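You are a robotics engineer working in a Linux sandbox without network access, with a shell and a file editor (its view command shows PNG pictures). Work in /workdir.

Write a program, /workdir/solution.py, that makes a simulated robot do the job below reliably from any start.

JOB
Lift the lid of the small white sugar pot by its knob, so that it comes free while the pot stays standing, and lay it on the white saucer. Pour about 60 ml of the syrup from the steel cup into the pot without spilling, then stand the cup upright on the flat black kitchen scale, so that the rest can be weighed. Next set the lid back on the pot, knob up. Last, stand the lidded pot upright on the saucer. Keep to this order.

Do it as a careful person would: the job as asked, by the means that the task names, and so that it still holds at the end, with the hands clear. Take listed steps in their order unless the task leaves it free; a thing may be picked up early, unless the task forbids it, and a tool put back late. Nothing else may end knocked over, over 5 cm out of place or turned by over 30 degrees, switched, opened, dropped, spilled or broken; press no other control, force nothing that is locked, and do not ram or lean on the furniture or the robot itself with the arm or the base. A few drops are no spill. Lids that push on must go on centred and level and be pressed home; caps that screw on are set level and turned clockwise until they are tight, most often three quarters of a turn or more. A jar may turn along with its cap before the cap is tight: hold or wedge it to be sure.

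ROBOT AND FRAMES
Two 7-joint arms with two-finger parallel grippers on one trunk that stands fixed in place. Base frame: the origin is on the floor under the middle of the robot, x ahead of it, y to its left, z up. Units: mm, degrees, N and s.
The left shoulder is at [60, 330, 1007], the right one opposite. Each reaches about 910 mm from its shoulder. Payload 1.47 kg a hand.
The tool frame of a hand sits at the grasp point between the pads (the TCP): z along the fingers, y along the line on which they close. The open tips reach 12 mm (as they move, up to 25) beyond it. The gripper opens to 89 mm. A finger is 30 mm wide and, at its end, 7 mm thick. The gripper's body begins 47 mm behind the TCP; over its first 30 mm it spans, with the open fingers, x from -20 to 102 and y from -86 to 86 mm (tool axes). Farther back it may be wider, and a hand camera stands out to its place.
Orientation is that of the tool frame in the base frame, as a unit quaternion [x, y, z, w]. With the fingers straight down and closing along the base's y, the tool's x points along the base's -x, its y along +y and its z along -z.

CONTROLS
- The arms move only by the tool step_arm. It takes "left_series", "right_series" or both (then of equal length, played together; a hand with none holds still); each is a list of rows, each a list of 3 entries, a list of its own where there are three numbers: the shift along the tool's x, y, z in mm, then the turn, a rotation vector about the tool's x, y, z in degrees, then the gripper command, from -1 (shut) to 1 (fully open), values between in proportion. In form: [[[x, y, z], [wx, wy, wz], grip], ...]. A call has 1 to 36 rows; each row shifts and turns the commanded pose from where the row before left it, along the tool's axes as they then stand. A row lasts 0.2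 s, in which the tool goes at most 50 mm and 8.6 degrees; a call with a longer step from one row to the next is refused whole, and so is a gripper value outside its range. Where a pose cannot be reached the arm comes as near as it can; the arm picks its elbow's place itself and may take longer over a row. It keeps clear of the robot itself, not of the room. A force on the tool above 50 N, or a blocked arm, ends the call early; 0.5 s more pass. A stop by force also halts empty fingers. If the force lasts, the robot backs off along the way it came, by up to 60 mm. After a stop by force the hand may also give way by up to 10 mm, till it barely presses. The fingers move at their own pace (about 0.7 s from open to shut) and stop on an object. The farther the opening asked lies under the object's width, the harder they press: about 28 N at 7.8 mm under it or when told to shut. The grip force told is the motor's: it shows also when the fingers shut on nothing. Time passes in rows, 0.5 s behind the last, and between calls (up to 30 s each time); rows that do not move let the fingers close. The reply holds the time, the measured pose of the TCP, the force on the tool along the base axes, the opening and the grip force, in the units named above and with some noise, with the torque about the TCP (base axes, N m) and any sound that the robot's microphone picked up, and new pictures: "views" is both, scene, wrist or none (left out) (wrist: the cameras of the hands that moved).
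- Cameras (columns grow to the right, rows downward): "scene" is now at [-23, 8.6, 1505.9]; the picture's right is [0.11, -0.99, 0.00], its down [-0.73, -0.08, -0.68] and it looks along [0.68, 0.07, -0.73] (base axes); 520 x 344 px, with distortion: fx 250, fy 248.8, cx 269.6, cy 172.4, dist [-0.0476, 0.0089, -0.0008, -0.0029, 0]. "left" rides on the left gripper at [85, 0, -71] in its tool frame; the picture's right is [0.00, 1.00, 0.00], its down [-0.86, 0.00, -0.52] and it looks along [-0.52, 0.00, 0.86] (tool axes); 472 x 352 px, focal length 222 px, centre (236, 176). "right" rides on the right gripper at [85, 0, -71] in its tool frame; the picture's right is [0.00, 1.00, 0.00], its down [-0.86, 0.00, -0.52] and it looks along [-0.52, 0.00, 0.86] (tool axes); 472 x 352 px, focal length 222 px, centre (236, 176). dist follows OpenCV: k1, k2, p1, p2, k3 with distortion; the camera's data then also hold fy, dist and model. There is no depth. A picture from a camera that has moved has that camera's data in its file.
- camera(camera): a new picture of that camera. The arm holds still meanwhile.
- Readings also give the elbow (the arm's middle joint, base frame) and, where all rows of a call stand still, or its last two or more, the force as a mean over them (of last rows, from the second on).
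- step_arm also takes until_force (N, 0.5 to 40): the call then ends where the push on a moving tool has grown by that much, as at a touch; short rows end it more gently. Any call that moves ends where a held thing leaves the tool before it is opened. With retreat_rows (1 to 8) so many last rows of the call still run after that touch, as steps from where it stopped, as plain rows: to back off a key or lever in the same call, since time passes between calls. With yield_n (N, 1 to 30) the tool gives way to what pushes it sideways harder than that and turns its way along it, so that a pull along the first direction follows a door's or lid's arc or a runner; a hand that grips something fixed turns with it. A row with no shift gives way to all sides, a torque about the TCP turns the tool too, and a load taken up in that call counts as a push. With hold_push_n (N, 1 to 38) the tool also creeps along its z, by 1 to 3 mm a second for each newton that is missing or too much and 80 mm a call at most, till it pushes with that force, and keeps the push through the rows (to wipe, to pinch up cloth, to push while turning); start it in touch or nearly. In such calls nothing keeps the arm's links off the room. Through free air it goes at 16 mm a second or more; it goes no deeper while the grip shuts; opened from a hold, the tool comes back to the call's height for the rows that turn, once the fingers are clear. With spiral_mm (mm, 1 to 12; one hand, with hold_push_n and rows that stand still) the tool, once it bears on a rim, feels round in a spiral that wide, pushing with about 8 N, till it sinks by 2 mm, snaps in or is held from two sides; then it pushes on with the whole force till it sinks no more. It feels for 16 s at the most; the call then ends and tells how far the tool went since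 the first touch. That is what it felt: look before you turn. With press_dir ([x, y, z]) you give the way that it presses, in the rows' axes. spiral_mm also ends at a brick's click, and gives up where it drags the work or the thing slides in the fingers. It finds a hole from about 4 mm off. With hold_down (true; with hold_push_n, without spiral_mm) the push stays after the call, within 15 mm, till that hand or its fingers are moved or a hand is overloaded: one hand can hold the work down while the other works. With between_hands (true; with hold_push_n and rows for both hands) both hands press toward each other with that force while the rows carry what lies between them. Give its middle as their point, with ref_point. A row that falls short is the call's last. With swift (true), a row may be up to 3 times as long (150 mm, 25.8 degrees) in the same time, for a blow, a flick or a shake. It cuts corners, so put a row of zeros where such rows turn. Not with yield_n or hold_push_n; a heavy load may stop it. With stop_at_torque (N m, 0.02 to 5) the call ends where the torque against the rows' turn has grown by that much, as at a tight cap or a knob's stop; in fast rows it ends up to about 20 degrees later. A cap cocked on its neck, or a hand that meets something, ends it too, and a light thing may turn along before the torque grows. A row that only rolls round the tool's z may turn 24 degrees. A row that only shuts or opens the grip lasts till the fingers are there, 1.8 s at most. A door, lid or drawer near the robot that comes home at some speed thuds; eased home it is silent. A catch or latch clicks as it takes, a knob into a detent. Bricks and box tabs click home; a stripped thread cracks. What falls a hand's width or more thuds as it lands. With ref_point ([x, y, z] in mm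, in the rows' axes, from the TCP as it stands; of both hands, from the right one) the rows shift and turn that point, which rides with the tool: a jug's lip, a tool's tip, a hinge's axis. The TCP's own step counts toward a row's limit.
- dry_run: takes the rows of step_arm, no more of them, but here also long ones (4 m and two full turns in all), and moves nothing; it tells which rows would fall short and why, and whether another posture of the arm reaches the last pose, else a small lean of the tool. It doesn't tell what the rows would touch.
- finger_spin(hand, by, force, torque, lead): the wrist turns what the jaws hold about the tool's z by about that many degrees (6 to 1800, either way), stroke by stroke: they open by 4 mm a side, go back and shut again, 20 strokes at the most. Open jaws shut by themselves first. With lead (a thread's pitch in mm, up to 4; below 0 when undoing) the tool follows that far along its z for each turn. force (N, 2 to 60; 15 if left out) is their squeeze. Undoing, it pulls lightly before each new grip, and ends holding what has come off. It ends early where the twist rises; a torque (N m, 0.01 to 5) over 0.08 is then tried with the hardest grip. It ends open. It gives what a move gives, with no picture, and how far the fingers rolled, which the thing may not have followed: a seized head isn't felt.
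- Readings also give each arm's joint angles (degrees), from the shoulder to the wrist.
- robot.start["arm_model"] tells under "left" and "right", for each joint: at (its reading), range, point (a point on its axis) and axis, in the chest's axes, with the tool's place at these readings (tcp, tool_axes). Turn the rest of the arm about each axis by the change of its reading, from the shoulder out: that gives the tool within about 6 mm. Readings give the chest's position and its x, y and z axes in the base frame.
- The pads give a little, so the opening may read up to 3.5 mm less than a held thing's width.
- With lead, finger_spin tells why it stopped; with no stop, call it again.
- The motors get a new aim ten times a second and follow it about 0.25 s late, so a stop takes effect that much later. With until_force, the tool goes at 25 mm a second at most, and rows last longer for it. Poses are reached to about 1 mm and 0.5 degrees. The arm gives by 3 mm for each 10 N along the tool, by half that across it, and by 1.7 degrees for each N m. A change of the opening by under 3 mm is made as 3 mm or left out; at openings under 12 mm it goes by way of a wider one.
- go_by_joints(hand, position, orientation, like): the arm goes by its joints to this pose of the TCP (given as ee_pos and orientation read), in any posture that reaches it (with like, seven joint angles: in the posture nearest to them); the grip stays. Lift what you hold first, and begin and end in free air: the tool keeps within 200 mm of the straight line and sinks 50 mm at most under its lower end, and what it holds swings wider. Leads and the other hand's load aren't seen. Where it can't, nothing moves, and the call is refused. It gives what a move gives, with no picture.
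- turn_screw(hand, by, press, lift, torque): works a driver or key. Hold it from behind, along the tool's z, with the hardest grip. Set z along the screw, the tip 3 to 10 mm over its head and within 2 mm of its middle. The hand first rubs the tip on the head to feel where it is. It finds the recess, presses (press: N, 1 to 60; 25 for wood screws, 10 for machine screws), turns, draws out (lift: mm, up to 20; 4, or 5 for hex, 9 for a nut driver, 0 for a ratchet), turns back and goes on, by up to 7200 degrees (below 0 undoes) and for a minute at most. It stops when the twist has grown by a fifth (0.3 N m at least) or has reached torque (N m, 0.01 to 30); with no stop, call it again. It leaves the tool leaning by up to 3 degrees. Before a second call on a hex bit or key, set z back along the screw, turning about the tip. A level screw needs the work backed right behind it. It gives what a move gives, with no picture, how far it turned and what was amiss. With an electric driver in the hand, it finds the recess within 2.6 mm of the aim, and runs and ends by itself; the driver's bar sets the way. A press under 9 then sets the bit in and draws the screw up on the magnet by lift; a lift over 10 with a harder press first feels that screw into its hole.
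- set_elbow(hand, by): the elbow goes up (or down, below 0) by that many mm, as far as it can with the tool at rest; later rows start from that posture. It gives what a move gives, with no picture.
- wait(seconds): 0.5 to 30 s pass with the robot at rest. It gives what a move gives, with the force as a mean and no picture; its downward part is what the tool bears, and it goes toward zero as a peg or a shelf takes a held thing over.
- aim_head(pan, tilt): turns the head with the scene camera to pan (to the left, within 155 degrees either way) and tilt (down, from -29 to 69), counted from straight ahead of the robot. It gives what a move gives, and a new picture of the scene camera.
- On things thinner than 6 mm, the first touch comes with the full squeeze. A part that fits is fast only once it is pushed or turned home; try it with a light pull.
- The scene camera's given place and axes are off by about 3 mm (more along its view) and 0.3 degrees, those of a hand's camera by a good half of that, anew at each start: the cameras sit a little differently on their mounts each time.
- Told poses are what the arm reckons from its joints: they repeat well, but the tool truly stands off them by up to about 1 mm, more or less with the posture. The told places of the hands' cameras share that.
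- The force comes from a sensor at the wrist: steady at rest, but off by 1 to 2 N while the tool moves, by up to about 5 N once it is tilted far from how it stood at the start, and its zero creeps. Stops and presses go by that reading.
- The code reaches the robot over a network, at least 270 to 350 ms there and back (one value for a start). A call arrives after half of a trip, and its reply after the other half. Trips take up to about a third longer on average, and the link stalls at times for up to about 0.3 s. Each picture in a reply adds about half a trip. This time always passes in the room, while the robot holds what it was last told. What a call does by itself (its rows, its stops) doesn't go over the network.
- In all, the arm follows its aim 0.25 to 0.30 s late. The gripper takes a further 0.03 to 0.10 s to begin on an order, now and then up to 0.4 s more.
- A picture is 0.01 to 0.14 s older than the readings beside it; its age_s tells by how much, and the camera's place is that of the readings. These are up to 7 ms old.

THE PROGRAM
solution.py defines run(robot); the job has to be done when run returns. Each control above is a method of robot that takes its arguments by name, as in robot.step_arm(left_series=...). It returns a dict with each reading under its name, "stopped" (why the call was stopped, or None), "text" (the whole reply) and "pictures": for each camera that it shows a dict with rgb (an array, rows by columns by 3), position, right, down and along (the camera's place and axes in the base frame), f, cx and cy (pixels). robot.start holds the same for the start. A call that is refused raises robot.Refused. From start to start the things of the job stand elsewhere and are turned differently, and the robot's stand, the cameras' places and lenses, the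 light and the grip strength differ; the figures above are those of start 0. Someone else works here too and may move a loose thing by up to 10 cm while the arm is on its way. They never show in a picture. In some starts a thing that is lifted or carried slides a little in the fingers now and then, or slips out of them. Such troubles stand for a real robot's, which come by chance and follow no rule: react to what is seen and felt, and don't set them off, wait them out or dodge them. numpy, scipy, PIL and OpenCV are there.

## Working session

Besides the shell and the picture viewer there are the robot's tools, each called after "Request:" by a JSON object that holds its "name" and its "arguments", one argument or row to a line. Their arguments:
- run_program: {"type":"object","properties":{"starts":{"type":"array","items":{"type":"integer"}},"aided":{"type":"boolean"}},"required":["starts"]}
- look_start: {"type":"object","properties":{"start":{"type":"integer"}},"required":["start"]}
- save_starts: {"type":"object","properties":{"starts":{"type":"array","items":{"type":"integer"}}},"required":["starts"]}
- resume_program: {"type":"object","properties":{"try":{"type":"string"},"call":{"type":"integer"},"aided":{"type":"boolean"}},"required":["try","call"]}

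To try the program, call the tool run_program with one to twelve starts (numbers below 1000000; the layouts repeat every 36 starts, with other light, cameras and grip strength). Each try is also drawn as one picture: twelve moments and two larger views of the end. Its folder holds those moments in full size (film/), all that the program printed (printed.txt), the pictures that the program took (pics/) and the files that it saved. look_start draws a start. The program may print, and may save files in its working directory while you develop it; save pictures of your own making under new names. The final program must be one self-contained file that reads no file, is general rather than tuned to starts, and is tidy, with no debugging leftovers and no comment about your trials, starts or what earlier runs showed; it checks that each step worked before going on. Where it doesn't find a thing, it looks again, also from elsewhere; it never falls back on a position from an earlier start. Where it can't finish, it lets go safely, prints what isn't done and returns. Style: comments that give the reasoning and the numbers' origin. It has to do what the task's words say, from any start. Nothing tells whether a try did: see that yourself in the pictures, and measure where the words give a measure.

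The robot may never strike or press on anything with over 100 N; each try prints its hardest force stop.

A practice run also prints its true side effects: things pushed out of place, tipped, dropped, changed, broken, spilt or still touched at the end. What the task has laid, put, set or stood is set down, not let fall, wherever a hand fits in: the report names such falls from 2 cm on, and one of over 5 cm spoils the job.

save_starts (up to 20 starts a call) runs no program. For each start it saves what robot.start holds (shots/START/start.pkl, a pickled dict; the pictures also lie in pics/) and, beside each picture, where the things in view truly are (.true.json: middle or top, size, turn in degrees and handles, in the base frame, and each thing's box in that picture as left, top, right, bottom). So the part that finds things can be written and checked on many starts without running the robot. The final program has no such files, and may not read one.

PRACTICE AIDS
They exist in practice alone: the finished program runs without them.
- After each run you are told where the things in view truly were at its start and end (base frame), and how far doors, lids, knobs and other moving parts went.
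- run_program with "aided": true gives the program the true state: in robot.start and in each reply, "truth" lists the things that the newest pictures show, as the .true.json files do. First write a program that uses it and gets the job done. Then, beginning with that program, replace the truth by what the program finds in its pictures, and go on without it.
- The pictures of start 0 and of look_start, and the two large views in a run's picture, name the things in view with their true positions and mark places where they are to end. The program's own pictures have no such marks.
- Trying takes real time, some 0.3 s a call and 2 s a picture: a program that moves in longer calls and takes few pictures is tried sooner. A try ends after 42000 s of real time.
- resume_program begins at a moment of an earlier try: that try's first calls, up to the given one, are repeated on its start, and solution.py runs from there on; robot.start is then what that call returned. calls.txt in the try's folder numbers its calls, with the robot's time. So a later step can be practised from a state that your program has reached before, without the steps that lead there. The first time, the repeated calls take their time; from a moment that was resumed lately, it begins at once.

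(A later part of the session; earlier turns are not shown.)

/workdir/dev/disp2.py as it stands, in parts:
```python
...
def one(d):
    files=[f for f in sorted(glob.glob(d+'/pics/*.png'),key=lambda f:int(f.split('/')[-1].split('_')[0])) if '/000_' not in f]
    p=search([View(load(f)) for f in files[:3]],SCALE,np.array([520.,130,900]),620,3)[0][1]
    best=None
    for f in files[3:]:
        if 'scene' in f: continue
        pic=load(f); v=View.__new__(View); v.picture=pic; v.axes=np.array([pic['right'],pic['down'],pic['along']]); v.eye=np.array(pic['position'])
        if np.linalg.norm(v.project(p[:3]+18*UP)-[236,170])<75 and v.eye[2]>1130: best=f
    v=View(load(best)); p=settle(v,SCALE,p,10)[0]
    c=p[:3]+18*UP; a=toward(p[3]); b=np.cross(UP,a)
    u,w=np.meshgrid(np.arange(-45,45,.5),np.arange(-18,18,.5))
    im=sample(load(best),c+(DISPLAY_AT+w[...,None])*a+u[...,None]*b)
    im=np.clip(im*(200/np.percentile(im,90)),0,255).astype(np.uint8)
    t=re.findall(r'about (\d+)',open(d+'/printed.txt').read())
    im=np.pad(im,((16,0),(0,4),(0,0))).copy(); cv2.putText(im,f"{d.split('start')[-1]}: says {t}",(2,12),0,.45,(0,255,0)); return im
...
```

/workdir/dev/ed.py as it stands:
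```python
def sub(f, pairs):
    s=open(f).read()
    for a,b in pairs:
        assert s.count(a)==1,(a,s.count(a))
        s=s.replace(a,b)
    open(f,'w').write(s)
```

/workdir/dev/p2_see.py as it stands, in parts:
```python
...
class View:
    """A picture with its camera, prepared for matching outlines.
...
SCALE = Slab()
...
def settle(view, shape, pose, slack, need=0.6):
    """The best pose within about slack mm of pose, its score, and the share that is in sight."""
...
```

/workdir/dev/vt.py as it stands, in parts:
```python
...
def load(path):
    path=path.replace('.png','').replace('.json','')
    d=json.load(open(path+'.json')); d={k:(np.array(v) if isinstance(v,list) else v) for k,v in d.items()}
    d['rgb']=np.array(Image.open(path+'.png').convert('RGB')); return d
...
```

Request:
{"name": "run_program", "arguments": {
  "starts": [300,301,302,303,304,305,306,307,308,309,310,311]
}}

```text
start 300: the program ran to its end; ended at 268 s after 140 calls; force stops 0; side effects: none; picture: runs/047_start300/film.png
truly, at the start (base frame, mm): sugar bowl lid middle [680.0, 34.0, 976.0], turned 0.0 degrees; saucer middle [790.0, 221.0, 910.0], turned -61.0 degrees; steel grounds cup middle [846.0, -97.0, 943.0], turned -1.0 degrees; sugar bowl middle [680.0, 34.0, 932.0], turned 0.0 degrees; kitchen scale pan top [612.0, -336.0, 918.0], turned 90.0 degrees
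truly, at the end (base frame, mm): sugar bowl lid middle [790.0, 221.0, 982.0], turned 17.0 degrees; saucer middle [790.0, 221.0, 910.0], turned -61.0 degrees; steel grounds cup middle [611.0, -335.0, 961.0], turned -18.0 degrees; sugar bowl middle [789.0, 222.0, 939.0], turned 17.0 degrees; kitchen scale pan top [612.0, -336.0, 918.0], turned 90.0 degrees; kitchen scale middle [630.0, -336.0, 909.0], turned 90.0 degrees
truly, parts that move: kitchen scale tare button slides from 0 (shut) to 2 (open) mm: -0 at the start, -0 to -0 on the way, -0 at the end; top near back drawers near drawer slides from 0 (shut) to 475 (open) mm: 0 at the start, 0 to 0 on the way, 0 at the end; second near back drawers near drawer slides from 0 (shut) to 475 (open) mm: 0 at the start, 0 to 0 on the way, 0 at the end
Done, with about 58 ml poured.

start 301: the program ran to its end; ended at 242 s after 122 calls; force stops 0; side effects: none; picture: runs/047_start301/film.png
truly, at the start (base frame, mm): sugar bowl lid middle [607.0, 100.0, 976.0], turned 0.0 degrees; saucer middle [609.0, 343.0, 910.0], turned 102.0 degrees; steel grounds cup middle [568.0, -100.0, 943.0], turned -82.0 degrees; sugar bowl middle [607.0, 100.0, 932.0], turned 0.0 degrees; kitchen scale pan top [539.0, -270.0, 918.0], turned 90.0 degrees
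truly, at the end (base frame, mm): sugar bowl lid middle [609.0, 344.0, 982.0], turned 24.0 degrees; saucer middle [609.0, 343.0, 910.0], turned 102.0 degrees; steel grounds cup middle [539.0, -270.0, 961.0], turned -93.0 degrees; sugar bowl middle [609.0, 343.0, 939.0], turned 24.0 degrees; kitchen scale pan top [539.0, -270.0, 918.0], turned 90.0 degrees; kitchen scale middle [557.0, -270.0, 909.0], turned 90.0 degrees
truly, parts that move: kitchen scale tare button slides from 0 (shut) to 2 (open) mm: -0 at the start, -0 to -0 on the way, -0 at the end; top near back drawers near drawer slides from 0 (shut) to 475 (open) mm: 0 at the start, 0 to 0 on the way, 0 at the end; second near back drawers near drawer slides from 0 (shut) to 475 (open) mm: 0 at the start, 0 to 0 on the way, 0 at the end
Done, with about 57 ml poured.

start 302: the program ran to its end; ended at 291 s after 146 calls; force stops 0; side effects: none; picture: runs/047_start302/film.png
truly, at the start (base frame, mm): sugar bowl lid middle [680.0, 239.0, 976.0], turned 0.0 degrees; saucer middle [752.0, 460.0, 910.0], turned 174.0 degrees; steel grounds cup middle [521.0, 37.0, 943.0], turned -102.0 degrees; sugar bowl middle [680.0, 239.0, 932.0], turned 0.0 degrees; kitchen scale pan top [612.0, -131.0, 918.0], turned 90.0 degrees; kitchen scale middle [630.0, -131.0, 909.0], turned 90.0 degrees
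truly, at the end (base frame, mm): sugar bowl lid middle [752.0, 460.0, 982.0], turned 26.0 degrees; saucer middle [752.0, 460.0, 910.0], turned 174.0 degrees; steel grounds cup middle [611.0, -132.0, 961.0], turned -109.0 degrees; sugar bowl middle [752.0, 460.0, 939.0], turned 20.0 degrees; kitchen scale pan top [612.0, -131.0, 918.0], turned 90.0 degrees
truly, parts that move: kitchen scale tare button slides from 0 (shut) to 2 (open) mm: -0 at the start, -0 to -0 on the way, -0 at the end; top near back drawers near drawer slides from 0 (shut) to 475 (open) mm: 0 at the start, 0 to 0 on the way, 0 at the end; second near back drawers near drawer slides from 0 (shut) to 475 (open) mm: 0 at the start, 0 to 0 on the way, 0 at the end
Trouble: the lid slipped out of the fingers
Done, with about 59 ml poured.

start 303: the program ran to its end; ended at 269 s after 135 calls; force stops 0; side effects: none; picture: runs/047_start303/film.png
truly, at the start (base frame, mm): sugar bowl lid middle [559.0, 100.0, 976.0], turned 0.0 degrees; saucer middle [491.0, 356.0, 910.0], turned -127.0 degrees; steel grounds cup middle [735.0, -54.0, 943.0], turned 47.0 degrees; sugar bowl middle [559.0, 100.0, 932.0], turned 0.0 degrees; kitchen scale pan top [491.0, -270.0, 918.0], turned 90.0 degrees; kitchen scale middle [509.0, -270.0, 909.0], turned 90.0 degrees; kitchen scale tare button middle [595.0, -215.0, 919.0], slid to -0.0 (shut 0.0, open 2.0)
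truly, at the end (base frame, mm): sugar bowl lid middle [492.0, 357.0, 982.0], turned 28.0 degrees; saucer middle [491.0, 356.0, 910.0], turned -127.0 degrees; steel grounds cup middle [491.0, -270.0, 961.0], turned 21.0 degrees; sugar bowl middle [493.0, 356.0, 939.0], turned 28.0 degrees; kitchen scale pan top [491.0, -270.0, 918.0], turned 90.0 degrees; kitchen scale middle [509.0, -270.0, 909.0], turned 90.0 degrees
truly, parts that move: kitchen scale tare button slides from 0 (shut) to 2 (open) mm: -0 at the start, -0 to -0 on the way, -0 at the end; top near back drawers near drawer slides from 0 (shut) to 475 (open) mm: 0 at the start, 0 to 0 on the way, 0 at the end; second near back drawers near drawer slides from 0 (shut) to 475 (open) mm: 0 at the start, 0 to 0 on the way, 0 at the end
Done, with about 61 ml poured.

start 304: the program ran to its end; ended at 328 s after 155 calls; force stops 0; side effects: none; picture: runs/047_start304/film.png
truly, at the start (base frame, mm): sugar bowl lid middle [730.0, 198.0, 976.0], turned 0.0 degrees; saucer middle [565.0, 292.0, 910.0], turned -54.0 degrees; steel grounds cup middle [526.0, -3.0, 943.0], turned -145.0 degrees; sugar bowl middle [730.0, 198.0, 932.0], turned 0.0 degrees; kitchen scale pan top [662.0, -172.0, 918.0], turned 90.0 degrees; kitchen scale middle [680.0, -172.0, 909.0], turned 90.0 degrees
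truly, at the end (base frame, mm): sugar bowl lid middle [565.0, 293.0, 982.0], turned 12.0 degrees; saucer middle [565.0, 292.0, 910.0], turned -54.0 degrees; steel grounds cup middle [662.0, -173.0, 961.0], turned -146.0 degrees; sugar bowl middle [564.0, 293.0, 939.0], turned 7.0 degrees; kitchen scale pan top [662.0, -172.0, 918.0], turned 90.0 degrees
truly, parts that move: kitchen scale tare button slides from 0 (shut) to 2 (open) mm: -0 at the start, -0 to -0 on the way, -0 at the end; top near back drawers near drawer slides from 0 (shut) to 475 (open) mm: 0 at the start, 0 to 0 on the way, 0 at the end; second near back drawers near drawer slides from 0 (shut) to 475 (open) mm: 0 at the start, 0 to 0 on the way, 0 at the end
Done, with about 59 ml poured.

start 305: the program ran to its end; ended at 269 s after 133 calls; force stops 0; side effects: none; picture: runs/047_start305/film.png
truly, at the start (base frame, mm): sugar bowl lid middle [599.0, 50.0, 976.0], turned 0.0 degrees; saucer middle [615.0, 325.0, 910.0], turned 7.0 degrees; steel grounds cup middle [511.0, -151.0, 943.0], turned 30.0 degrees; sugar bowl middle [599.0, 50.0, 932.0], turned 0.0 degrees; kitchen scale pan top [531.0, -320.0, 918.0], turned 90.0 degrees
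truly, at the end (base frame, mm): sugar bowl lid middle [616.0, 324.0, 982.0], turned 27.0 degrees; saucer middle [615.0, 325.0, 910.0], turned 7.0 degrees; steel grounds cup middle [531.0, -321.0, 961.0], turned 22.0 degrees; sugar bowl middle [616.0, 325.0, 939.0], turned 27.0 degrees; kitchen scale pan top [531.0, -320.0, 918.0], turned 90.0 degrees; kitchen scale middle [549.0, -320.0, 909.0], turned 90.0 degrees
truly, parts that move: kitchen scale tare button slides from 0 (shut) to 2 (open) mm: -0 at the start, -0 to -0 on the way, -0 at the end; top near back drawers near drawer slides from 0 (shut) to 475 (open) mm: 0 at the start, 0 to 0 on the way, 0 at the end; second near back drawers near drawer slides from 0 (shut) to 475 (open) mm: 0 at the start, 0 to 0 on the way, 0 at the end
Done, with about 60 ml poured.

start 306: the program ran to its end; ended at 267 s after 130 calls; force stops 0; side effects: none; picture: runs/047_start306/film.png
truly, at the start (base frame, mm): sugar bowl lid middle [680.0, 262.0, 976.0], turned 0.0 degrees; saucer middle [670.0, 430.0, 910.0], turned -165.0 degrees; steel grounds cup middle [655.0, 58.0, 943.0], turned -141.0 degrees; sugar bowl middle [680.0, 262.0, 932.0], turned 0.0 degrees; kitchen scale pan top [612.0, -108.0, 918.0], turned 90.0 degrees; kitchen scale middle [630.0, -108.0, 909.0], turned 90.0 degrees
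truly, at the end (base frame, mm): sugar bowl lid middle [671.0, 430.0, 982.0], turned 16.0 degrees; saucer middle [670.0, 430.0, 910.0], turned -165.0 degrees; steel grounds cup middle [613.0, -107.0, 961.0], turned -124.0 degrees; sugar bowl middle [671.0, 430.0, 939.0], turned 15.0 degrees; kitchen scale pan top [612.0, -108.0, 918.0], turned 90.0 degrees
truly, parts that move: kitchen scale tare button slides from 0 (shut) to 2 (open) mm: -0 at the start, -0 to -0 on the way, -0 at the end; top near back drawers near drawer slides from 0 (shut) to 475 (open) mm: 0 at the start, 0 to 0 on the way, 0 at the end; second near back drawers near drawer slides from 0 (shut) to 475 (open) mm: 0 at the start, 0 to 0 on the way, 0 at the end
Done, with about 61 ml poured.

start 307: the program ran to its end; ended at 289 s after 140 calls; force stops 0; side effects: none; picture: runs/047_start307/film.png
truly, at the start (base frame, mm): sugar bowl lid middle [730.0, 165.0, 976.0], turned 0.0 degrees; saucer middle [521.0, 343.0, 910.0], turned -99.0 degrees; steel grounds cup middle [908.0, -128.0, 943.0], turned -48.0 degrees; sugar bowl middle [730.0, 165.0, 932.0], turned 0.0 degrees; kitchen scale pan top [662.0, -205.0, 918.0], turned 90.0 degrees; kitchen scale middle [680.0, -205.0, 909.0], turned 90.0 degrees
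truly, at the end (base frame, mm): sugar bowl lid middle [522.0, 343.0, 982.0], turned 16.0 degrees; saucer middle [521.0, 343.0, 910.0], turned -99.0 degrees; steel grounds cup middle [660.0, -204.0, 961.0], turned -51.0 degrees; sugar bowl middle [522.0, 343.0, 939.0], turned 15.0 degrees; kitchen scale pan top [662.0, -205.0, 918.0], turned 90.0 degrees
truly, parts that move: kitchen scale tare button slides from 0 (shut) to 2 (open) mm: -0 at the start, -0 to -0 on the way, -0 at the end; top near back drawers near drawer slides from 0 (shut) to 475 (open) mm: 0 at the start, 0 to 0 on the way, 0 at the end; second near back drawers near drawer slides from 0 (shut) to 475 (open) mm: 0 at the start, 0 to 0 on the way, 0 at the end
Done, with about 61 ml poured.

start 308: the program ran to its end; ended at 243 s after 125 calls; force stops 0; side effects: none; picture: runs/047_start308/film.png
truly, at the start (base frame, mm): sugar bowl lid middle [598.0, 100.0, 976.0], turned 0.0 degrees; saucer middle [685.0, 335.0, 910.0], turned -28.0 degrees; steel grounds cup middle [737.0, -101.0, 943.0], turned -10.0 degrees; sugar bowl middle [598.0, 100.0, 932.0], turned 0.0 degrees; kitchen scale pan top [530.0, -270.0, 918.0], turned 90.0 degrees; kitchen scale middle [548.0, -270.0, 909.0], turned 90.0 degrees; kitchen scale tare button middle [634.0, -215.0, 919.0], slid to -0.0 (shut 0.0, open 2.0)
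truly, at the end (base frame, mm): sugar bowl lid middle [685.0, 335.0, 982.0], turned 23.0 degrees; saucer middle [685.0, 335.0, 910.0], turned -28.0 degrees; steel grounds cup middle [531.0, -271.0, 961.0], turned -30.0 degrees; sugar bowl middle [684.0, 334.0, 939.0], turned 24.0 degrees; kitchen scale pan top [530.0, -270.0, 918.0], turned 90.0 degrees; kitchen scale middle [548.0, -270.0, 909.0], turned 90.0 degrees
truly, parts that move: kitchen scale tare button slides from 0 (shut) to 2 (open) mm: -0 at the start, -0 to -0 on the way, -0 at the end; top near back drawers near drawer slides from 0 (shut) to 475 (open) mm: 0 at the start, 0 to 0 on the way, 0 at the end; second near back drawers near drawer slides from 0 (shut) to 475 (open) mm: 0 at the start, 0 to 0 on the way, 0 at the end
Done, with about 57 ml poured.

start 309: the program ran to its end; ended at 275 s after 134 calls; force stops 0; side effects: none; picture: runs/047_start309/film.png
truly, at the start (base frame, mm): sugar bowl lid middle [680.0, 230.0, 976.0], turned 0.0 degrees; saucer middle [541.0, 470.0, 910.0], turned 144.0 degrees; steel grounds cup middle [804.0, 169.0, 943.0], turned -130.0 degrees; sugar bowl middle [680.0, 230.0, 932.0], turned 0.0 degrees; kitchen scale pan top [612.0, -140.0, 918.0], turned 90.0 degrees
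truly, at the end (base frame, mm): sugar bowl lid middle [541.0, 470.0, 982.0], turned 26.0 degrees; saucer middle [541.0, 470.0, 910.0], turned 144.0 degrees; steel grounds cup middle [613.0, -140.0, 961.0], turned -158.0 degrees; sugar bowl middle [540.0, 470.0, 939.0], turned 26.0 degrees; kitchen scale pan top [612.0, -140.0, 918.0], turned 90.0 degrees
truly, parts that move: kitchen scale tare button slides from 0 (shut) to 2 (open) mm: -0 at the start, -0 to -0 on the way, -0 at the end; top near back drawers near drawer slides from 0 (shut) to 475 (open) mm: 0 at the start, 0 to 0 on the way, 0 at the end; back cupboard door turns from 0 (shut) to 108 (open) degrees: 0 at the start, 0 to 0 on the way, 0 at the end; second near back drawers near drawer slides from 0 (shut) to 475 (open) mm: 0 at the start, 0 to 0 on the way, 0 at the end
Done, with about 59 ml poured.

start 310: the program ran to its end; ended at 244 s after 121 calls; force stops 0; side effects: none; picture: runs/047_start310/film.png
truly, at the start (base frame, mm): sugar bowl lid middle [580.0, 50.0, 976.0], turned 0.0 degrees; saucer middle [591.0, 323.0, 910.0], turned 86.0 degrees; steel grounds cup middle [558.0, -128.0, 943.0], turned 123.0 degrees; sugar bowl middle [580.0, 50.0, 932.0], turned 0.0 degrees; kitchen scale pan top [512.0, -320.0, 918.0], turned 90.0 degrees; kitchen scale middle [530.0, -320.0, 909.0], turned 90.0 degrees
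truly, at the end (base frame, mm): sugar bowl lid middle [593.0, 323.0, 982.0], turned 24.0 degrees; saucer middle [591.0, 323.0, 910.0], turned 86.0 degrees; steel grounds cup middle [513.0, -321.0, 961.0], turned 103.0 degrees; sugar bowl middle [592.0, 323.0, 939.0], turned 28.0 degrees; kitchen scale pan top [512.0, -320.0, 918.0], turned 90.0 degrees; kitchen scale middle [530.0, -320.0, 909.0], turned 90.0 degrees; kitchen scale tare button middle [616.0, -265.0, 919.0], slid to -0.0 (shut 0.0, open 2.0)
truly, parts that move: kitchen scale tare button slides from 0 (shut) to 2 (open) mm: -0 at the start, -0 to -0 on the way, -0 at the end; top near back drawers near drawer slides from 0 (shut) to 475 (open) mm: 0 at the start, 0 to 0 on the way, 0 at the end; second near back drawers near drawer slides from 0 (shut) to 475 (open) mm: 0 at the start, 0 to 0 on the way, 0 at the end
Done, with about 56 ml poured.

start 311: the program ran to its end; ended at 270 s after 133 calls; force stops 0; side effects: none; picture: runs/047_start311/film.png
truly, at the start (base frame, mm): sugar bowl lid middle [579.0, 150.0, 976.0], turned 0.0 degrees; saucer middle [494.0, 325.0, 910.0], turned 128.0 degrees; steel grounds cup middle [793.0, -76.0, 943.0], turned -99.0 degrees; sugar bowl middle [579.0, 150.0, 932.0], turned 0.0 degrees; kitchen scale pan top [511.0, -220.0, 918.0], turned 90.0 degrees; kitchen scale middle [529.0, -220.0, 909.0], turned 90.0 degrees
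truly, at the end (base frame, mm): sugar bowl lid middle [495.0, 325.0, 982.0], turned 17.0 degrees; saucer middle [494.0, 325.0, 910.0], turned 128.0 degrees; steel grounds cup middle [512.0, -221.0, 961.0], turned -120.0 degrees; sugar bowl middle [494.0, 324.0, 939.0], turned 18.0 degrees; kitchen scale pan top [511.0, -220.0, 918.0], turned 90.0 degrees
truly, parts that move: kitchen scale tare button slides from 0 (shut) to 2 (open) mm: -0 at the start, -0 to -0 on the way, -0 at the end; top near back drawers near drawer slides from 0 (shut) to 475 (open) mm: 0 at the start, 0 to 0 on the way, 0 at the end; second near back drawers near drawer slides from 0 (shut) to 475 (open) mm: 0 at the start, 0 to 0 on the way, 0 at the end
Done, with about 58 ml poured.
```

```bash
cd /workdir/dev && md5sum ../solution.py solution_v30.py ../runs/047_start311/solution.py && python3 disp2.py '047_*'
```

```text
f9848c8b9a7e7367c62e5b4189369be5  ../solution.py
f9848c8b9a7e7367c62e5b4189369be5  solution_v30.py
f9848c8b9a7e7367c62e5b4189369be5  ../runs/047_start311/solution.py
```

View /tmp/a.png

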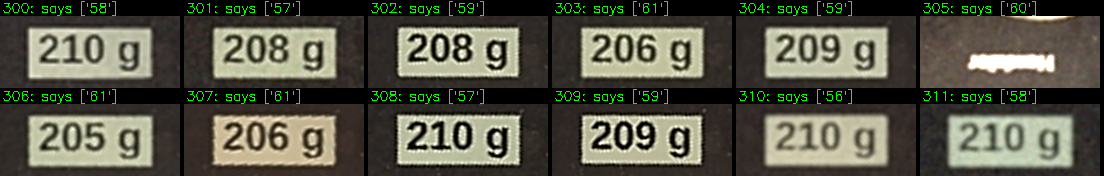

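View /workdir/runs/047_start302/film.png

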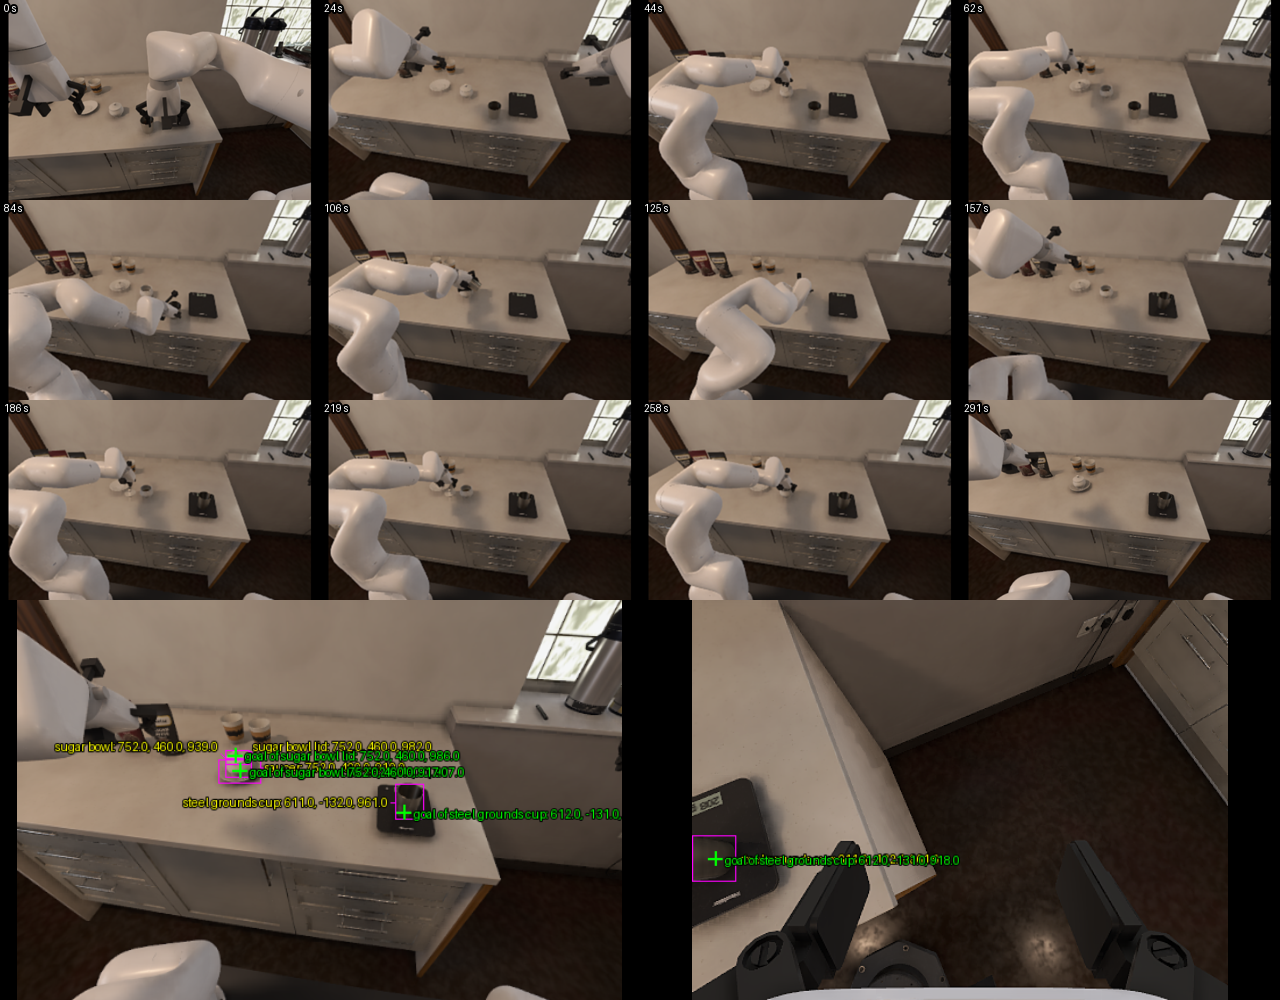

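```bash
cd /workdir/dev && python3 - <<'E'
from ed import sub
sub('disp2.py',[("    v=View(load(best)); p=settle(v,SCALE,p,10)[0]\n",
"    v=View(load(best)); p=max((settle(v,SCALE,p+[0,0,0,a,0,0],10) for a in (0,180)),key=lambda r:r[1])[0]\n")])
E
python3 disp2.py '0[24]7_start[23][03][15]'
```

```text
(no output)
```

View /tmp/a.png

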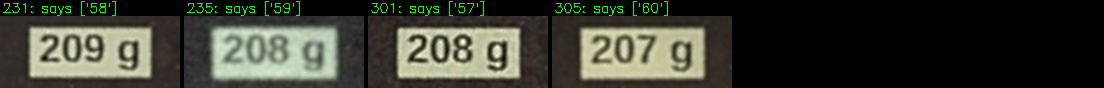

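Request:
{"name": "run_program", "arguments": {
  "starts": [312,313,314,315,316,317,318,319,320,321,322,323]
}}

```text
start 312: the program ran to its end; ended at 263 s after 136 calls; force stops 0; side effects: none; picture: runs/048_start312/film.png
truly, at the start (base frame, mm): sugar bowl lid middle [609.0, 150.0, 976.0], turned 0.0 degrees; saucer middle [476.0, 398.0, 910.0], turned 170.0 degrees; steel grounds cup middle [577.0, 50.0, 943.0], turned 91.0 degrees; sugar bowl middle [609.0, 150.0, 932.0], turned 0.0 degrees; kitchen scale pan top [541.0, -220.0, 918.0], turned 90.0 degrees; kitchen scale middle [559.0, -220.0, 909.0], turned 90.0 degrees; kitchen scale tare button middle [645.0, -165.0, 919.0], slid to -0.0 (shut 0.0, open 2.0)
truly, at the end (base frame, mm): sugar bowl lid middle [476.0, 398.0, 982.0], turned 25.0 degrees; saucer middle [476.0, 398.0, 910.0], turned 170.0 degrees; steel grounds cup middle [540.0, -220.0, 961.0], turned 27.0 degrees; sugar bowl middle [476.0, 398.0, 939.0], turned 27.0 degrees; kitchen scale pan top [541.0, -220.0, 918.0], turned 90.0 degrees
truly, parts that move: kitchen scale tare button slides from 0 (shut) to 2 (open) mm: -0 at the start, -0 to -0 on the way, -0 at the end; top near back drawers near drawer slides from 0 (shut) to 475 (open) mm: 0 at the start, 0 to 0 on the way, 0 at the end; second near back drawers near drawer slides from 0 (shut) to 475 (open) mm: 0 at the start, 0 to 0 on the way, 0 at the end
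Done, with about 56 ml poured.

start 313: the program ran to its end; ended at 268 s after 132 calls; force stops 0; side effects: none; picture: runs/048_start313/film.png
truly, at the start (base frame, mm): sugar bowl lid middle [580.0, 150.0, 976.0], turned 0.0 degrees; saucer middle [542.0, 369.0, 910.0], turned 85.0 degrees; steel grounds cup middle [714.0, -51.0, 943.0], turned -129.0 degrees; sugar bowl middle [580.0, 150.0, 932.0], turned 0.0 degrees; kitchen scale pan top [512.0, -220.0, 918.0], turned 90.0 degrees; kitchen scale middle [530.0, -220.0, 909.0], turned 90.0 degrees; kitchen scale tare button middle [616.0, -165.0, 919.0], slid to -0.0 (shut 0.0, open 2.0)
truly, at the end (base frame, mm): sugar bowl lid middle [544.0, 369.0, 982.0], turned 24.0 degrees; saucer middle [542.0, 369.0, 910.0], turned 85.0 degrees; steel grounds cup middle [512.0, -221.0, 961.0], turned -149.0 degrees; sugar bowl middle [545.0, 369.0, 939.0], turned 24.0 degrees; kitchen scale pan top [512.0, -220.0, 918.0], turned 90.0 degrees
truly, parts that move: kitchen scale tare button slides from 0 (shut) to 2 (open) mm: -0 at the start, -0 to -0 on the way, -0 at the end; top near back drawers near drawer slides from 0 (shut) to 475 (open) mm: 0 at the start, 0 to 0 on the way, 0 at the end; second near back drawers near drawer slides from 0 (shut) to 475 (open) mm: 0 at the start, 0 to 0 on the way, 0 at the end
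Done, with about 63 ml poured.

start 314: the program ran to its end; ended at 241 s after 124 calls; force stops 0; side effects: none; picture: runs/048_start314/film.png
truly, at the start (base frame, mm): sugar bowl lid middle [730.0, 203.0, 976.0], turned 0.0 degrees; saucer middle [638.0, 393.0, 910.0], turned 147.0 degrees; steel grounds cup middle [588.0, 210.0, 943.0], turned -141.0 degrees; sugar bowl middle [730.0, 203.0, 932.0], turned 0.0 degrees; kitchen scale pan top [662.0, -167.0, 918.0], turned 90.0 degrees
truly, at the end (base frame, mm): sugar bowl lid middle [638.0, 393.0, 982.0], turned 17.0 degrees; saucer middle [638.0, 393.0, 910.0], turned 147.0 degrees; steel grounds cup middle [662.0, -167.0, 961.0], turned -168.0 degrees; sugar bowl middle [639.0, 393.0, 939.0], turned 17.0 degrees; kitchen scale pan top [662.0, -167.0, 918.0], turned 90.0 degrees
truly, parts that move: kitchen scale tare button slides from 0 (shut) to 2 (open) mm: -0 at the start, -0 to -0 on the way, -0 at the end; top near back drawers near drawer slides from 0 (shut) to 475 (open) mm: 0 at the start, 0 to 0 on the way, 0 at the end; second near back drawers near drawer slides from 0 (shut) to 475 (open) mm: 0 at the start, 0 to 0 on the way, 0 at the end
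Done, with about 59 ml poured.

start 315: the program ran to its end; ended at 269 s after 136 calls; force stops 0; side effects: none; picture: runs/048_start315/film.png
truly, at the start (base frame, mm): sugar bowl lid middle [680.0, 136.0, 976.0], turned 0.0 degrees; saucer middle [648.0, 431.0, 910.0], turned -91.0 degrees; steel grounds cup middle [562.0, -27.0, 943.0], turned 36.0 degrees; sugar bowl middle [680.0, 136.0, 932.0], turned 0.0 degrees; kitchen scale pan top [612.0, -234.0, 918.0], turned 90.0 degrees
truly, at the end (base frame, mm): sugar bowl lid middle [646.0, 431.0, 982.0], turned 25.0 degrees; saucer middle [648.0, 431.0, 910.0], turned -91.0 degrees; steel grounds cup middle [613.0, -236.0, 961.0], turned 28.0 degrees; sugar bowl middle [645.0, 431.0, 939.0], turned 26.0 degrees; kitchen scale pan top [612.0, -234.0, 918.0], turned 90.0 degrees
truly, parts that move: kitchen scale tare button slides from 0 (shut) to 2 (open) mm: -0 at the start, -0 to -0 on the way, -0 at the end; top near back drawers near drawer slides from 0 (shut) to 475 (open) mm: 0 at the start, 0 to 0 on the way, 0 at the end; second near back drawers near drawer slides from 0 (shut) to 475 (open) mm: 0 at the start, 0 to 0 on the way, 0 at the end
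Done, with about 57 ml poured.

start 316: the program ran to its end; ended at 267 s after 132 calls; force stops 0; side effects: none; picture: runs/048_start316/film.png
truly, at the start (base frame, mm): sugar bowl lid middle [602.0, 150.0, 976.0], turned 0.0 degrees; saucer middle [721.0, 334.0, 910.0], turned -170.0 degrees; steel grounds cup middle [562.0, -60.0, 943.0], turned 111.0 degrees; sugar bowl middle [602.0, 150.0, 932.0], turned 0.0 degrees; kitchen scale pan top [534.0, -220.0, 918.0], turned 90.0 degrees; kitchen scale middle [552.0, -220.0, 909.0], turned 90.0 degrees; kitchen scale tare button middle [638.0, -165.0, 919.0], slid to -0.0 (shut 0.0, open 2.0)
truly, at the end (base frame, mm): sugar bowl lid middle [721.0, 333.0, 982.0], turned 18.0 degrees; saucer middle [721.0, 334.0, 910.0], turned -170.0 degrees; steel grounds cup middle [535.0, -223.0, 961.0], turned 115.0 degrees; sugar bowl middle [720.0, 334.0, 939.0], turned 19.0 degrees; kitchen scale pan top [534.0, -220.0, 918.0], turned 90.0 degrees
truly, parts that move: kitchen scale tare button slides from 0 (shut) to 2 (open) mm: -0 at the start, -0 to -0 on the way, -0 at the end; top near back drawers near drawer slides from 0 (shut) to 475 (open) mm: 0 at the start, 0 to 0 on the way, 0 at the end; second near back drawers near drawer slides from 0 (shut) to 475 (open) mm: 0 at the start, 0 to 0 on the way, 0 at the end
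Done, with about 59 ml poured.

start 317: the program ran to its end; ended at 306 s after 149 calls; force stops 0; side effects: none; picture: runs/048_start317/film.png
truly, at the start (base frame, mm): sugar bowl lid middle [680.0, 321.0, 976.0], turned 0.0 degrees; saucer middle [524.0, 562.0, 910.0], turned -7.0 degrees; steel grounds cup middle [472.0, 114.0, 943.0], turned 12.0 degrees; sugar bowl middle [680.0, 321.0, 932.0], turned 0.0 degrees; kitchen scale pan top [612.0, -49.0, 918.0], turned 90.0 degrees; kitchen scale middle [630.0, -49.0, 909.0], turned 90.0 degrees
truly, at the end (base frame, mm): sugar bowl lid middle [524.0, 561.0, 982.0], turned 32.0 degrees; saucer middle [524.0, 562.0, 910.0], turned -7.0 degrees; steel grounds cup middle [615.0, -50.0, 961.0], turned 7.0 degrees; sugar bowl middle [524.0, 562.0, 939.0], turned 29.0 degrees; kitchen scale pan top [612.0, -49.0, 918.0], turned 90.0 degrees
truly, parts that move: kitchen scale tare button slides from 0 (shut) to 2 (open) mm: -0 at the start, -0 to -0 on the way, -0 at the end; top near back drawers near drawer slides from 0 (shut) to 475 (open) mm: 0 at the start, 0 to 0 on the way, 0 at the end; back cupboard door turns from 0 (shut) to 108 (open) degrees: 0 at the start, 0 to 0 on the way, 0 at the end; second near back drawers near drawer slides from 0 (shut) to 475 (open) mm: 0 at the start, 0 to 0 on the way, 0 at the end
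Done, with about 61 ml poured.

start 318: the program ran to its end; ended at 259 s after 133 calls; force stops 0; side effects: none; picture: runs/048_start318/film.png
truly, at the start (base frame, mm): sugar bowl lid middle [618.0, 150.0, 976.0], turned 0.0 degrees; saucer middle [686.0, 392.0, 910.0], turned -57.0 degrees; steel grounds cup middle [777.0, 17.0, 943.0], turned 92.0 degrees; sugar bowl middle [618.0, 150.0, 932.0], turned 0.0 degrees; kitchen scale pan top [550.0, -220.0, 918.0], turned 90.0 degrees; kitchen scale middle [568.0, -220.0, 909.0], turned 90.0 degrees; kitchen scale tare button middle [654.0, -165.0, 919.0], slid to -0.0 (shut 0.0, open 2.0)
truly, at the end (base frame, mm): sugar bowl lid middle [686.0, 392.0, 982.0], turned 24.0 degrees; saucer middle [686.0, 392.0, 910.0], turned -57.0 degrees; steel grounds cup middle [550.0, -222.0, 961.0], turned 68.0 degrees; sugar bowl middle [686.0, 392.0, 939.0], turned 24.0 degrees; kitchen scale pan top [550.0, -220.0, 918.0], turned 90.0 degrees
truly, parts that move: kitchen scale tare button slides from 0 (shut) to 2 (open) mm: -0 at the start, -0 to -0 on the way, -0 at the end; top near back drawers near drawer slides from 0 (shut) to 475 (open) mm: 0 at the start, 0 to 0 on the way, 0 at the end; second near back drawers near drawer slides from 0 (shut) to 475 (open) mm: 0 at the start, 0 to 0 on the way, 0 at the end
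Done, with about 59 ml poured.

start 319: the program ran to its end; ended at 236 s after 122 calls; force stops 0; side effects: none; picture: runs/048_start319/film.png
truly, at the start (base frame, mm): sugar bowl lid middle [680.0, 233.0, 976.0], turned 0.0 degrees; saucer middle [746.0, 433.0, 910.0], turned -165.0 degrees; steel grounds cup middle [649.0, 94.0, 943.0], turned 177.0 degrees; sugar bowl middle [680.0, 233.0, 932.0], turned 0.0 degrees; kitchen scale pan top [612.0, -137.0, 918.0], turned 90.0 degrees; kitchen scale middle [630.0, -137.0, 909.0], turned 90.0 degrees; kitchen scale tare button middle [716.0, -82.0, 919.0], slid to -0.0 (shut 0.0, open 2.0)
truly, at the end (base frame, mm): sugar bowl lid middle [748.0, 433.0, 982.0], turned 18.0 degrees; saucer middle [746.0, 433.0, 910.0], turned -165.0 degrees; steel grounds cup middle [612.0, -137.0, 961.0], turned 159.0 degrees; sugar bowl middle [748.0, 434.0, 939.0], turned 18.0 degrees; kitchen scale pan top [612.0, -137.0, 918.0], turned 90.0 degrees
truly, parts that move: kitchen scale tare button slides from 0 (shut) to 2 (open) mm: -0 at the start, -0 to -0 on the way, -0 at the end; top near back drawers near drawer slides from 0 (shut) to 475 (open) mm: 0 at the start, 0 to 0 on the way, 0 at the end; second near back drawers near drawer slides from 0 (shut) to 475 (open) mm: 0 at the start, 0 to 0 on the way, 0 at the end
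Done, with about 63 ml poured.

start 320: the program ran to its end; ended at 242 s after 125 calls; force stops 0; side effects: none; picture: runs/048_start320/film.png
truly, at the start (base frame, mm): sugar bowl lid middle [753.0, 100.0, 976.0], turned 0.0 degrees; saucer middle [731.0, 321.0, 910.0], turned 44.0 degrees; steel grounds cup middle [520.0, -100.0, 943.0], turned 111.0 degrees; sugar bowl middle [753.0, 100.0, 932.0], turned 0.0 degrees; kitchen scale pan top [685.0, -270.0, 918.0], turned 90.0 degrees
truly, at the end (base frame, mm): sugar bowl lid middle [730.0, 321.0, 982.0], turned 18.0 degrees; saucer middle [731.0, 321.0, 910.0], turned 44.0 degrees; steel grounds cup middle [686.0, -270.0, 961.0], turned 111.0 degrees; sugar bowl middle [730.0, 321.0, 939.0], turned 18.0 degrees; kitchen scale pan top [685.0, -270.0, 918.0], turned 90.0 degrees
truly, parts that move: kitchen scale tare button slides from 0 (shut) to 2 (open) mm: -0 at the start, -0 to -0 on the way, -0 at the end; top near back drawers near drawer slides from 0 (shut) to 475 (open) mm: 0 at the start, 0 to 0 on the way, 0 at the end; second near back drawers near drawer slides from 0 (shut) to 475 (open) mm: 0 at the start, 0 to 0 on the way, 0 at the end
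Done, with about 61 ml poured.

start 321: the program ran to its end; ended at 252 s after 134 calls; force stops 0; side effects: none; picture: runs/048_start321/film.png
truly, at the start (base frame, mm): sugar bowl lid middle [562.0, 100.0, 976.0], turned 0.0 degrees; saucer middle [627.0, 291.0, 910.0], turned 40.0 degrees; steel grounds cup middle [755.0, -136.0, 943.0], turned 180.0 degrees; sugar bowl middle [562.0, 100.0, 932.0], turned 0.0 degrees; kitchen scale pan top [494.0, -270.0, 918.0], turned 90.0 degrees; kitchen scale middle [512.0, -270.0, 909.0], turned 90.0 degrees
truly, at the end (base frame, mm): sugar bowl lid middle [629.0, 291.0, 982.0], turned 14.0 degrees; saucer middle [627.0, 291.0, 910.0], turned 40.0 degrees; steel grounds cup middle [494.0, -270.0, 961.0], turned 155.0 degrees; sugar bowl middle [628.0, 291.0, 939.0], turned 21.0 degrees; kitchen scale pan top [494.0, -270.0, 918.0], turned 90.0 degrees; kitchen scale middle [512.0, -270.0, 909.0], turned 90.0 degrees
truly, parts that move: kitchen scale tare button slides from 0 (shut) to 2 (open) mm: -0 at the start, -0 to -0 on the way, -0 at the end; top near back drawers near drawer slides from 0 (shut) to 475 (open) mm: 0 at the start, 0 to 0 on the way, 0 at the end; second near back drawers near drawer slides from 0 (shut) to 475 (open) mm: 0 at the start, 0 to 0 on the way, 0 at the end
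Done, with about 56 ml poured.

start 322: the program ran to its end; ended at 242 s after 123 calls; force stops 0; side effects: none; picture: runs/048_start322/film.png
truly, at the start (base frame, mm): sugar bowl lid middle [320.0, 461.0, 976.0], turned 45.0 degrees; saucer middle [137.0, 595.0, 910.0], turned 140.0 degrees; steel grounds cup middle [632.0, 465.0, 943.0], turned 128.0 degrees; sugar bowl middle [320.0, 461.0, 932.0], turned 45.0 degrees; kitchen scale pan top [533.0, 151.0, 918.0], turned 135.0 degrees; kitchen scale middle [546.0, 164.0, 909.0], turned 135.0 degrees; kitchen scale tare button middle [568.0, 264.0, 919.0], slid to -0.0 (shut 0.0, open 2.0)
truly, at the end (base frame, mm): sugar bowl lid middle [137.0, 596.0, 982.0], turned 92.0 degrees; saucer middle [137.0, 595.0, 910.0], turned 140.0 degrees; steel grounds cup middle [534.0, 150.0, 961.0], turned 94.0 degrees; sugar bowl middle [137.0, 596.0, 939.0], turned 92.0 degrees; kitchen scale pan top [533.0, 151.0, 918.0], turned 135.0 degrees; paper cup middle [369.0, 793.0, 956.0], turned 45.0 degrees
truly, parts that move: kitchen scale tare button slides from 0 (shut) to 2 (open) mm: -0 at the start, -0 to -0 on the way, -0 at the end; top near back drawers near drawer slides from 0 (shut) to 475 (open) mm: 0 at the start, 0 to 0 on the way, 0 at the end; second near back drawers near drawer slides from 0 (shut) to 475 (open) mm: 0 at the start, 0 to 0 on the way, 0 at the end
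Done, with about 56 ml poured.

start 323: the program ran to its end; ended at 237 s after 130 calls; force stops 0; side effects: none; picture: runs/048_start323/film.png
truly, at the start (base frame, mm): sugar bowl lid middle [680.0, 157.0, 976.0], turned 0.0 degrees; saucer middle [627.0, 421.0, 910.0], turned -20.0 degrees; steel grounds cup middle [562.0, 75.0, 943.0], turned 50.0 degrees; sugar bowl middle [680.0, 157.0, 932.0], turned 0.0 degrees; kitchen scale pan top [612.0, -213.0, 918.0], turned 90.0 degrees
truly, at the end (base frame, mm): sugar bowl lid middle [628.0, 420.0, 982.0], turned 24.0 degrees; saucer middle [627.0, 421.0, 910.0], turned -20.0 degrees; steel grounds cup middle [614.0, -215.0, 961.0], turned 32.0 degrees; sugar bowl middle [626.0, 420.0, 939.0], turned 25.0 degrees; kitchen scale pan top [612.0, -213.0, 918.0], turned 90.0 degrees
truly, parts that move: kitchen scale tare button slides from 0 (shut) to 2 (open) mm: -0 at the start, -0 to -0 on the way, -0 at the end; top near back drawers near drawer slides from 0 (shut) to 475 (open) mm: 0 at the start, 0 to 0 on the way, 0 at the end; second near back drawers near drawer slides from 0 (shut) to 475 (open) mm: 0 at the start, 0 to 0 on the way, 0 at the end
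Done, with about 60 ml poured.
```

```bash
cd /workdir/dev && md5sum ../solution.py && ls ../runs | tail -2
```

```text
f9848c8b9a7e7367c62e5b4189369be5  ../solution.py
048_start322
048_start323
```

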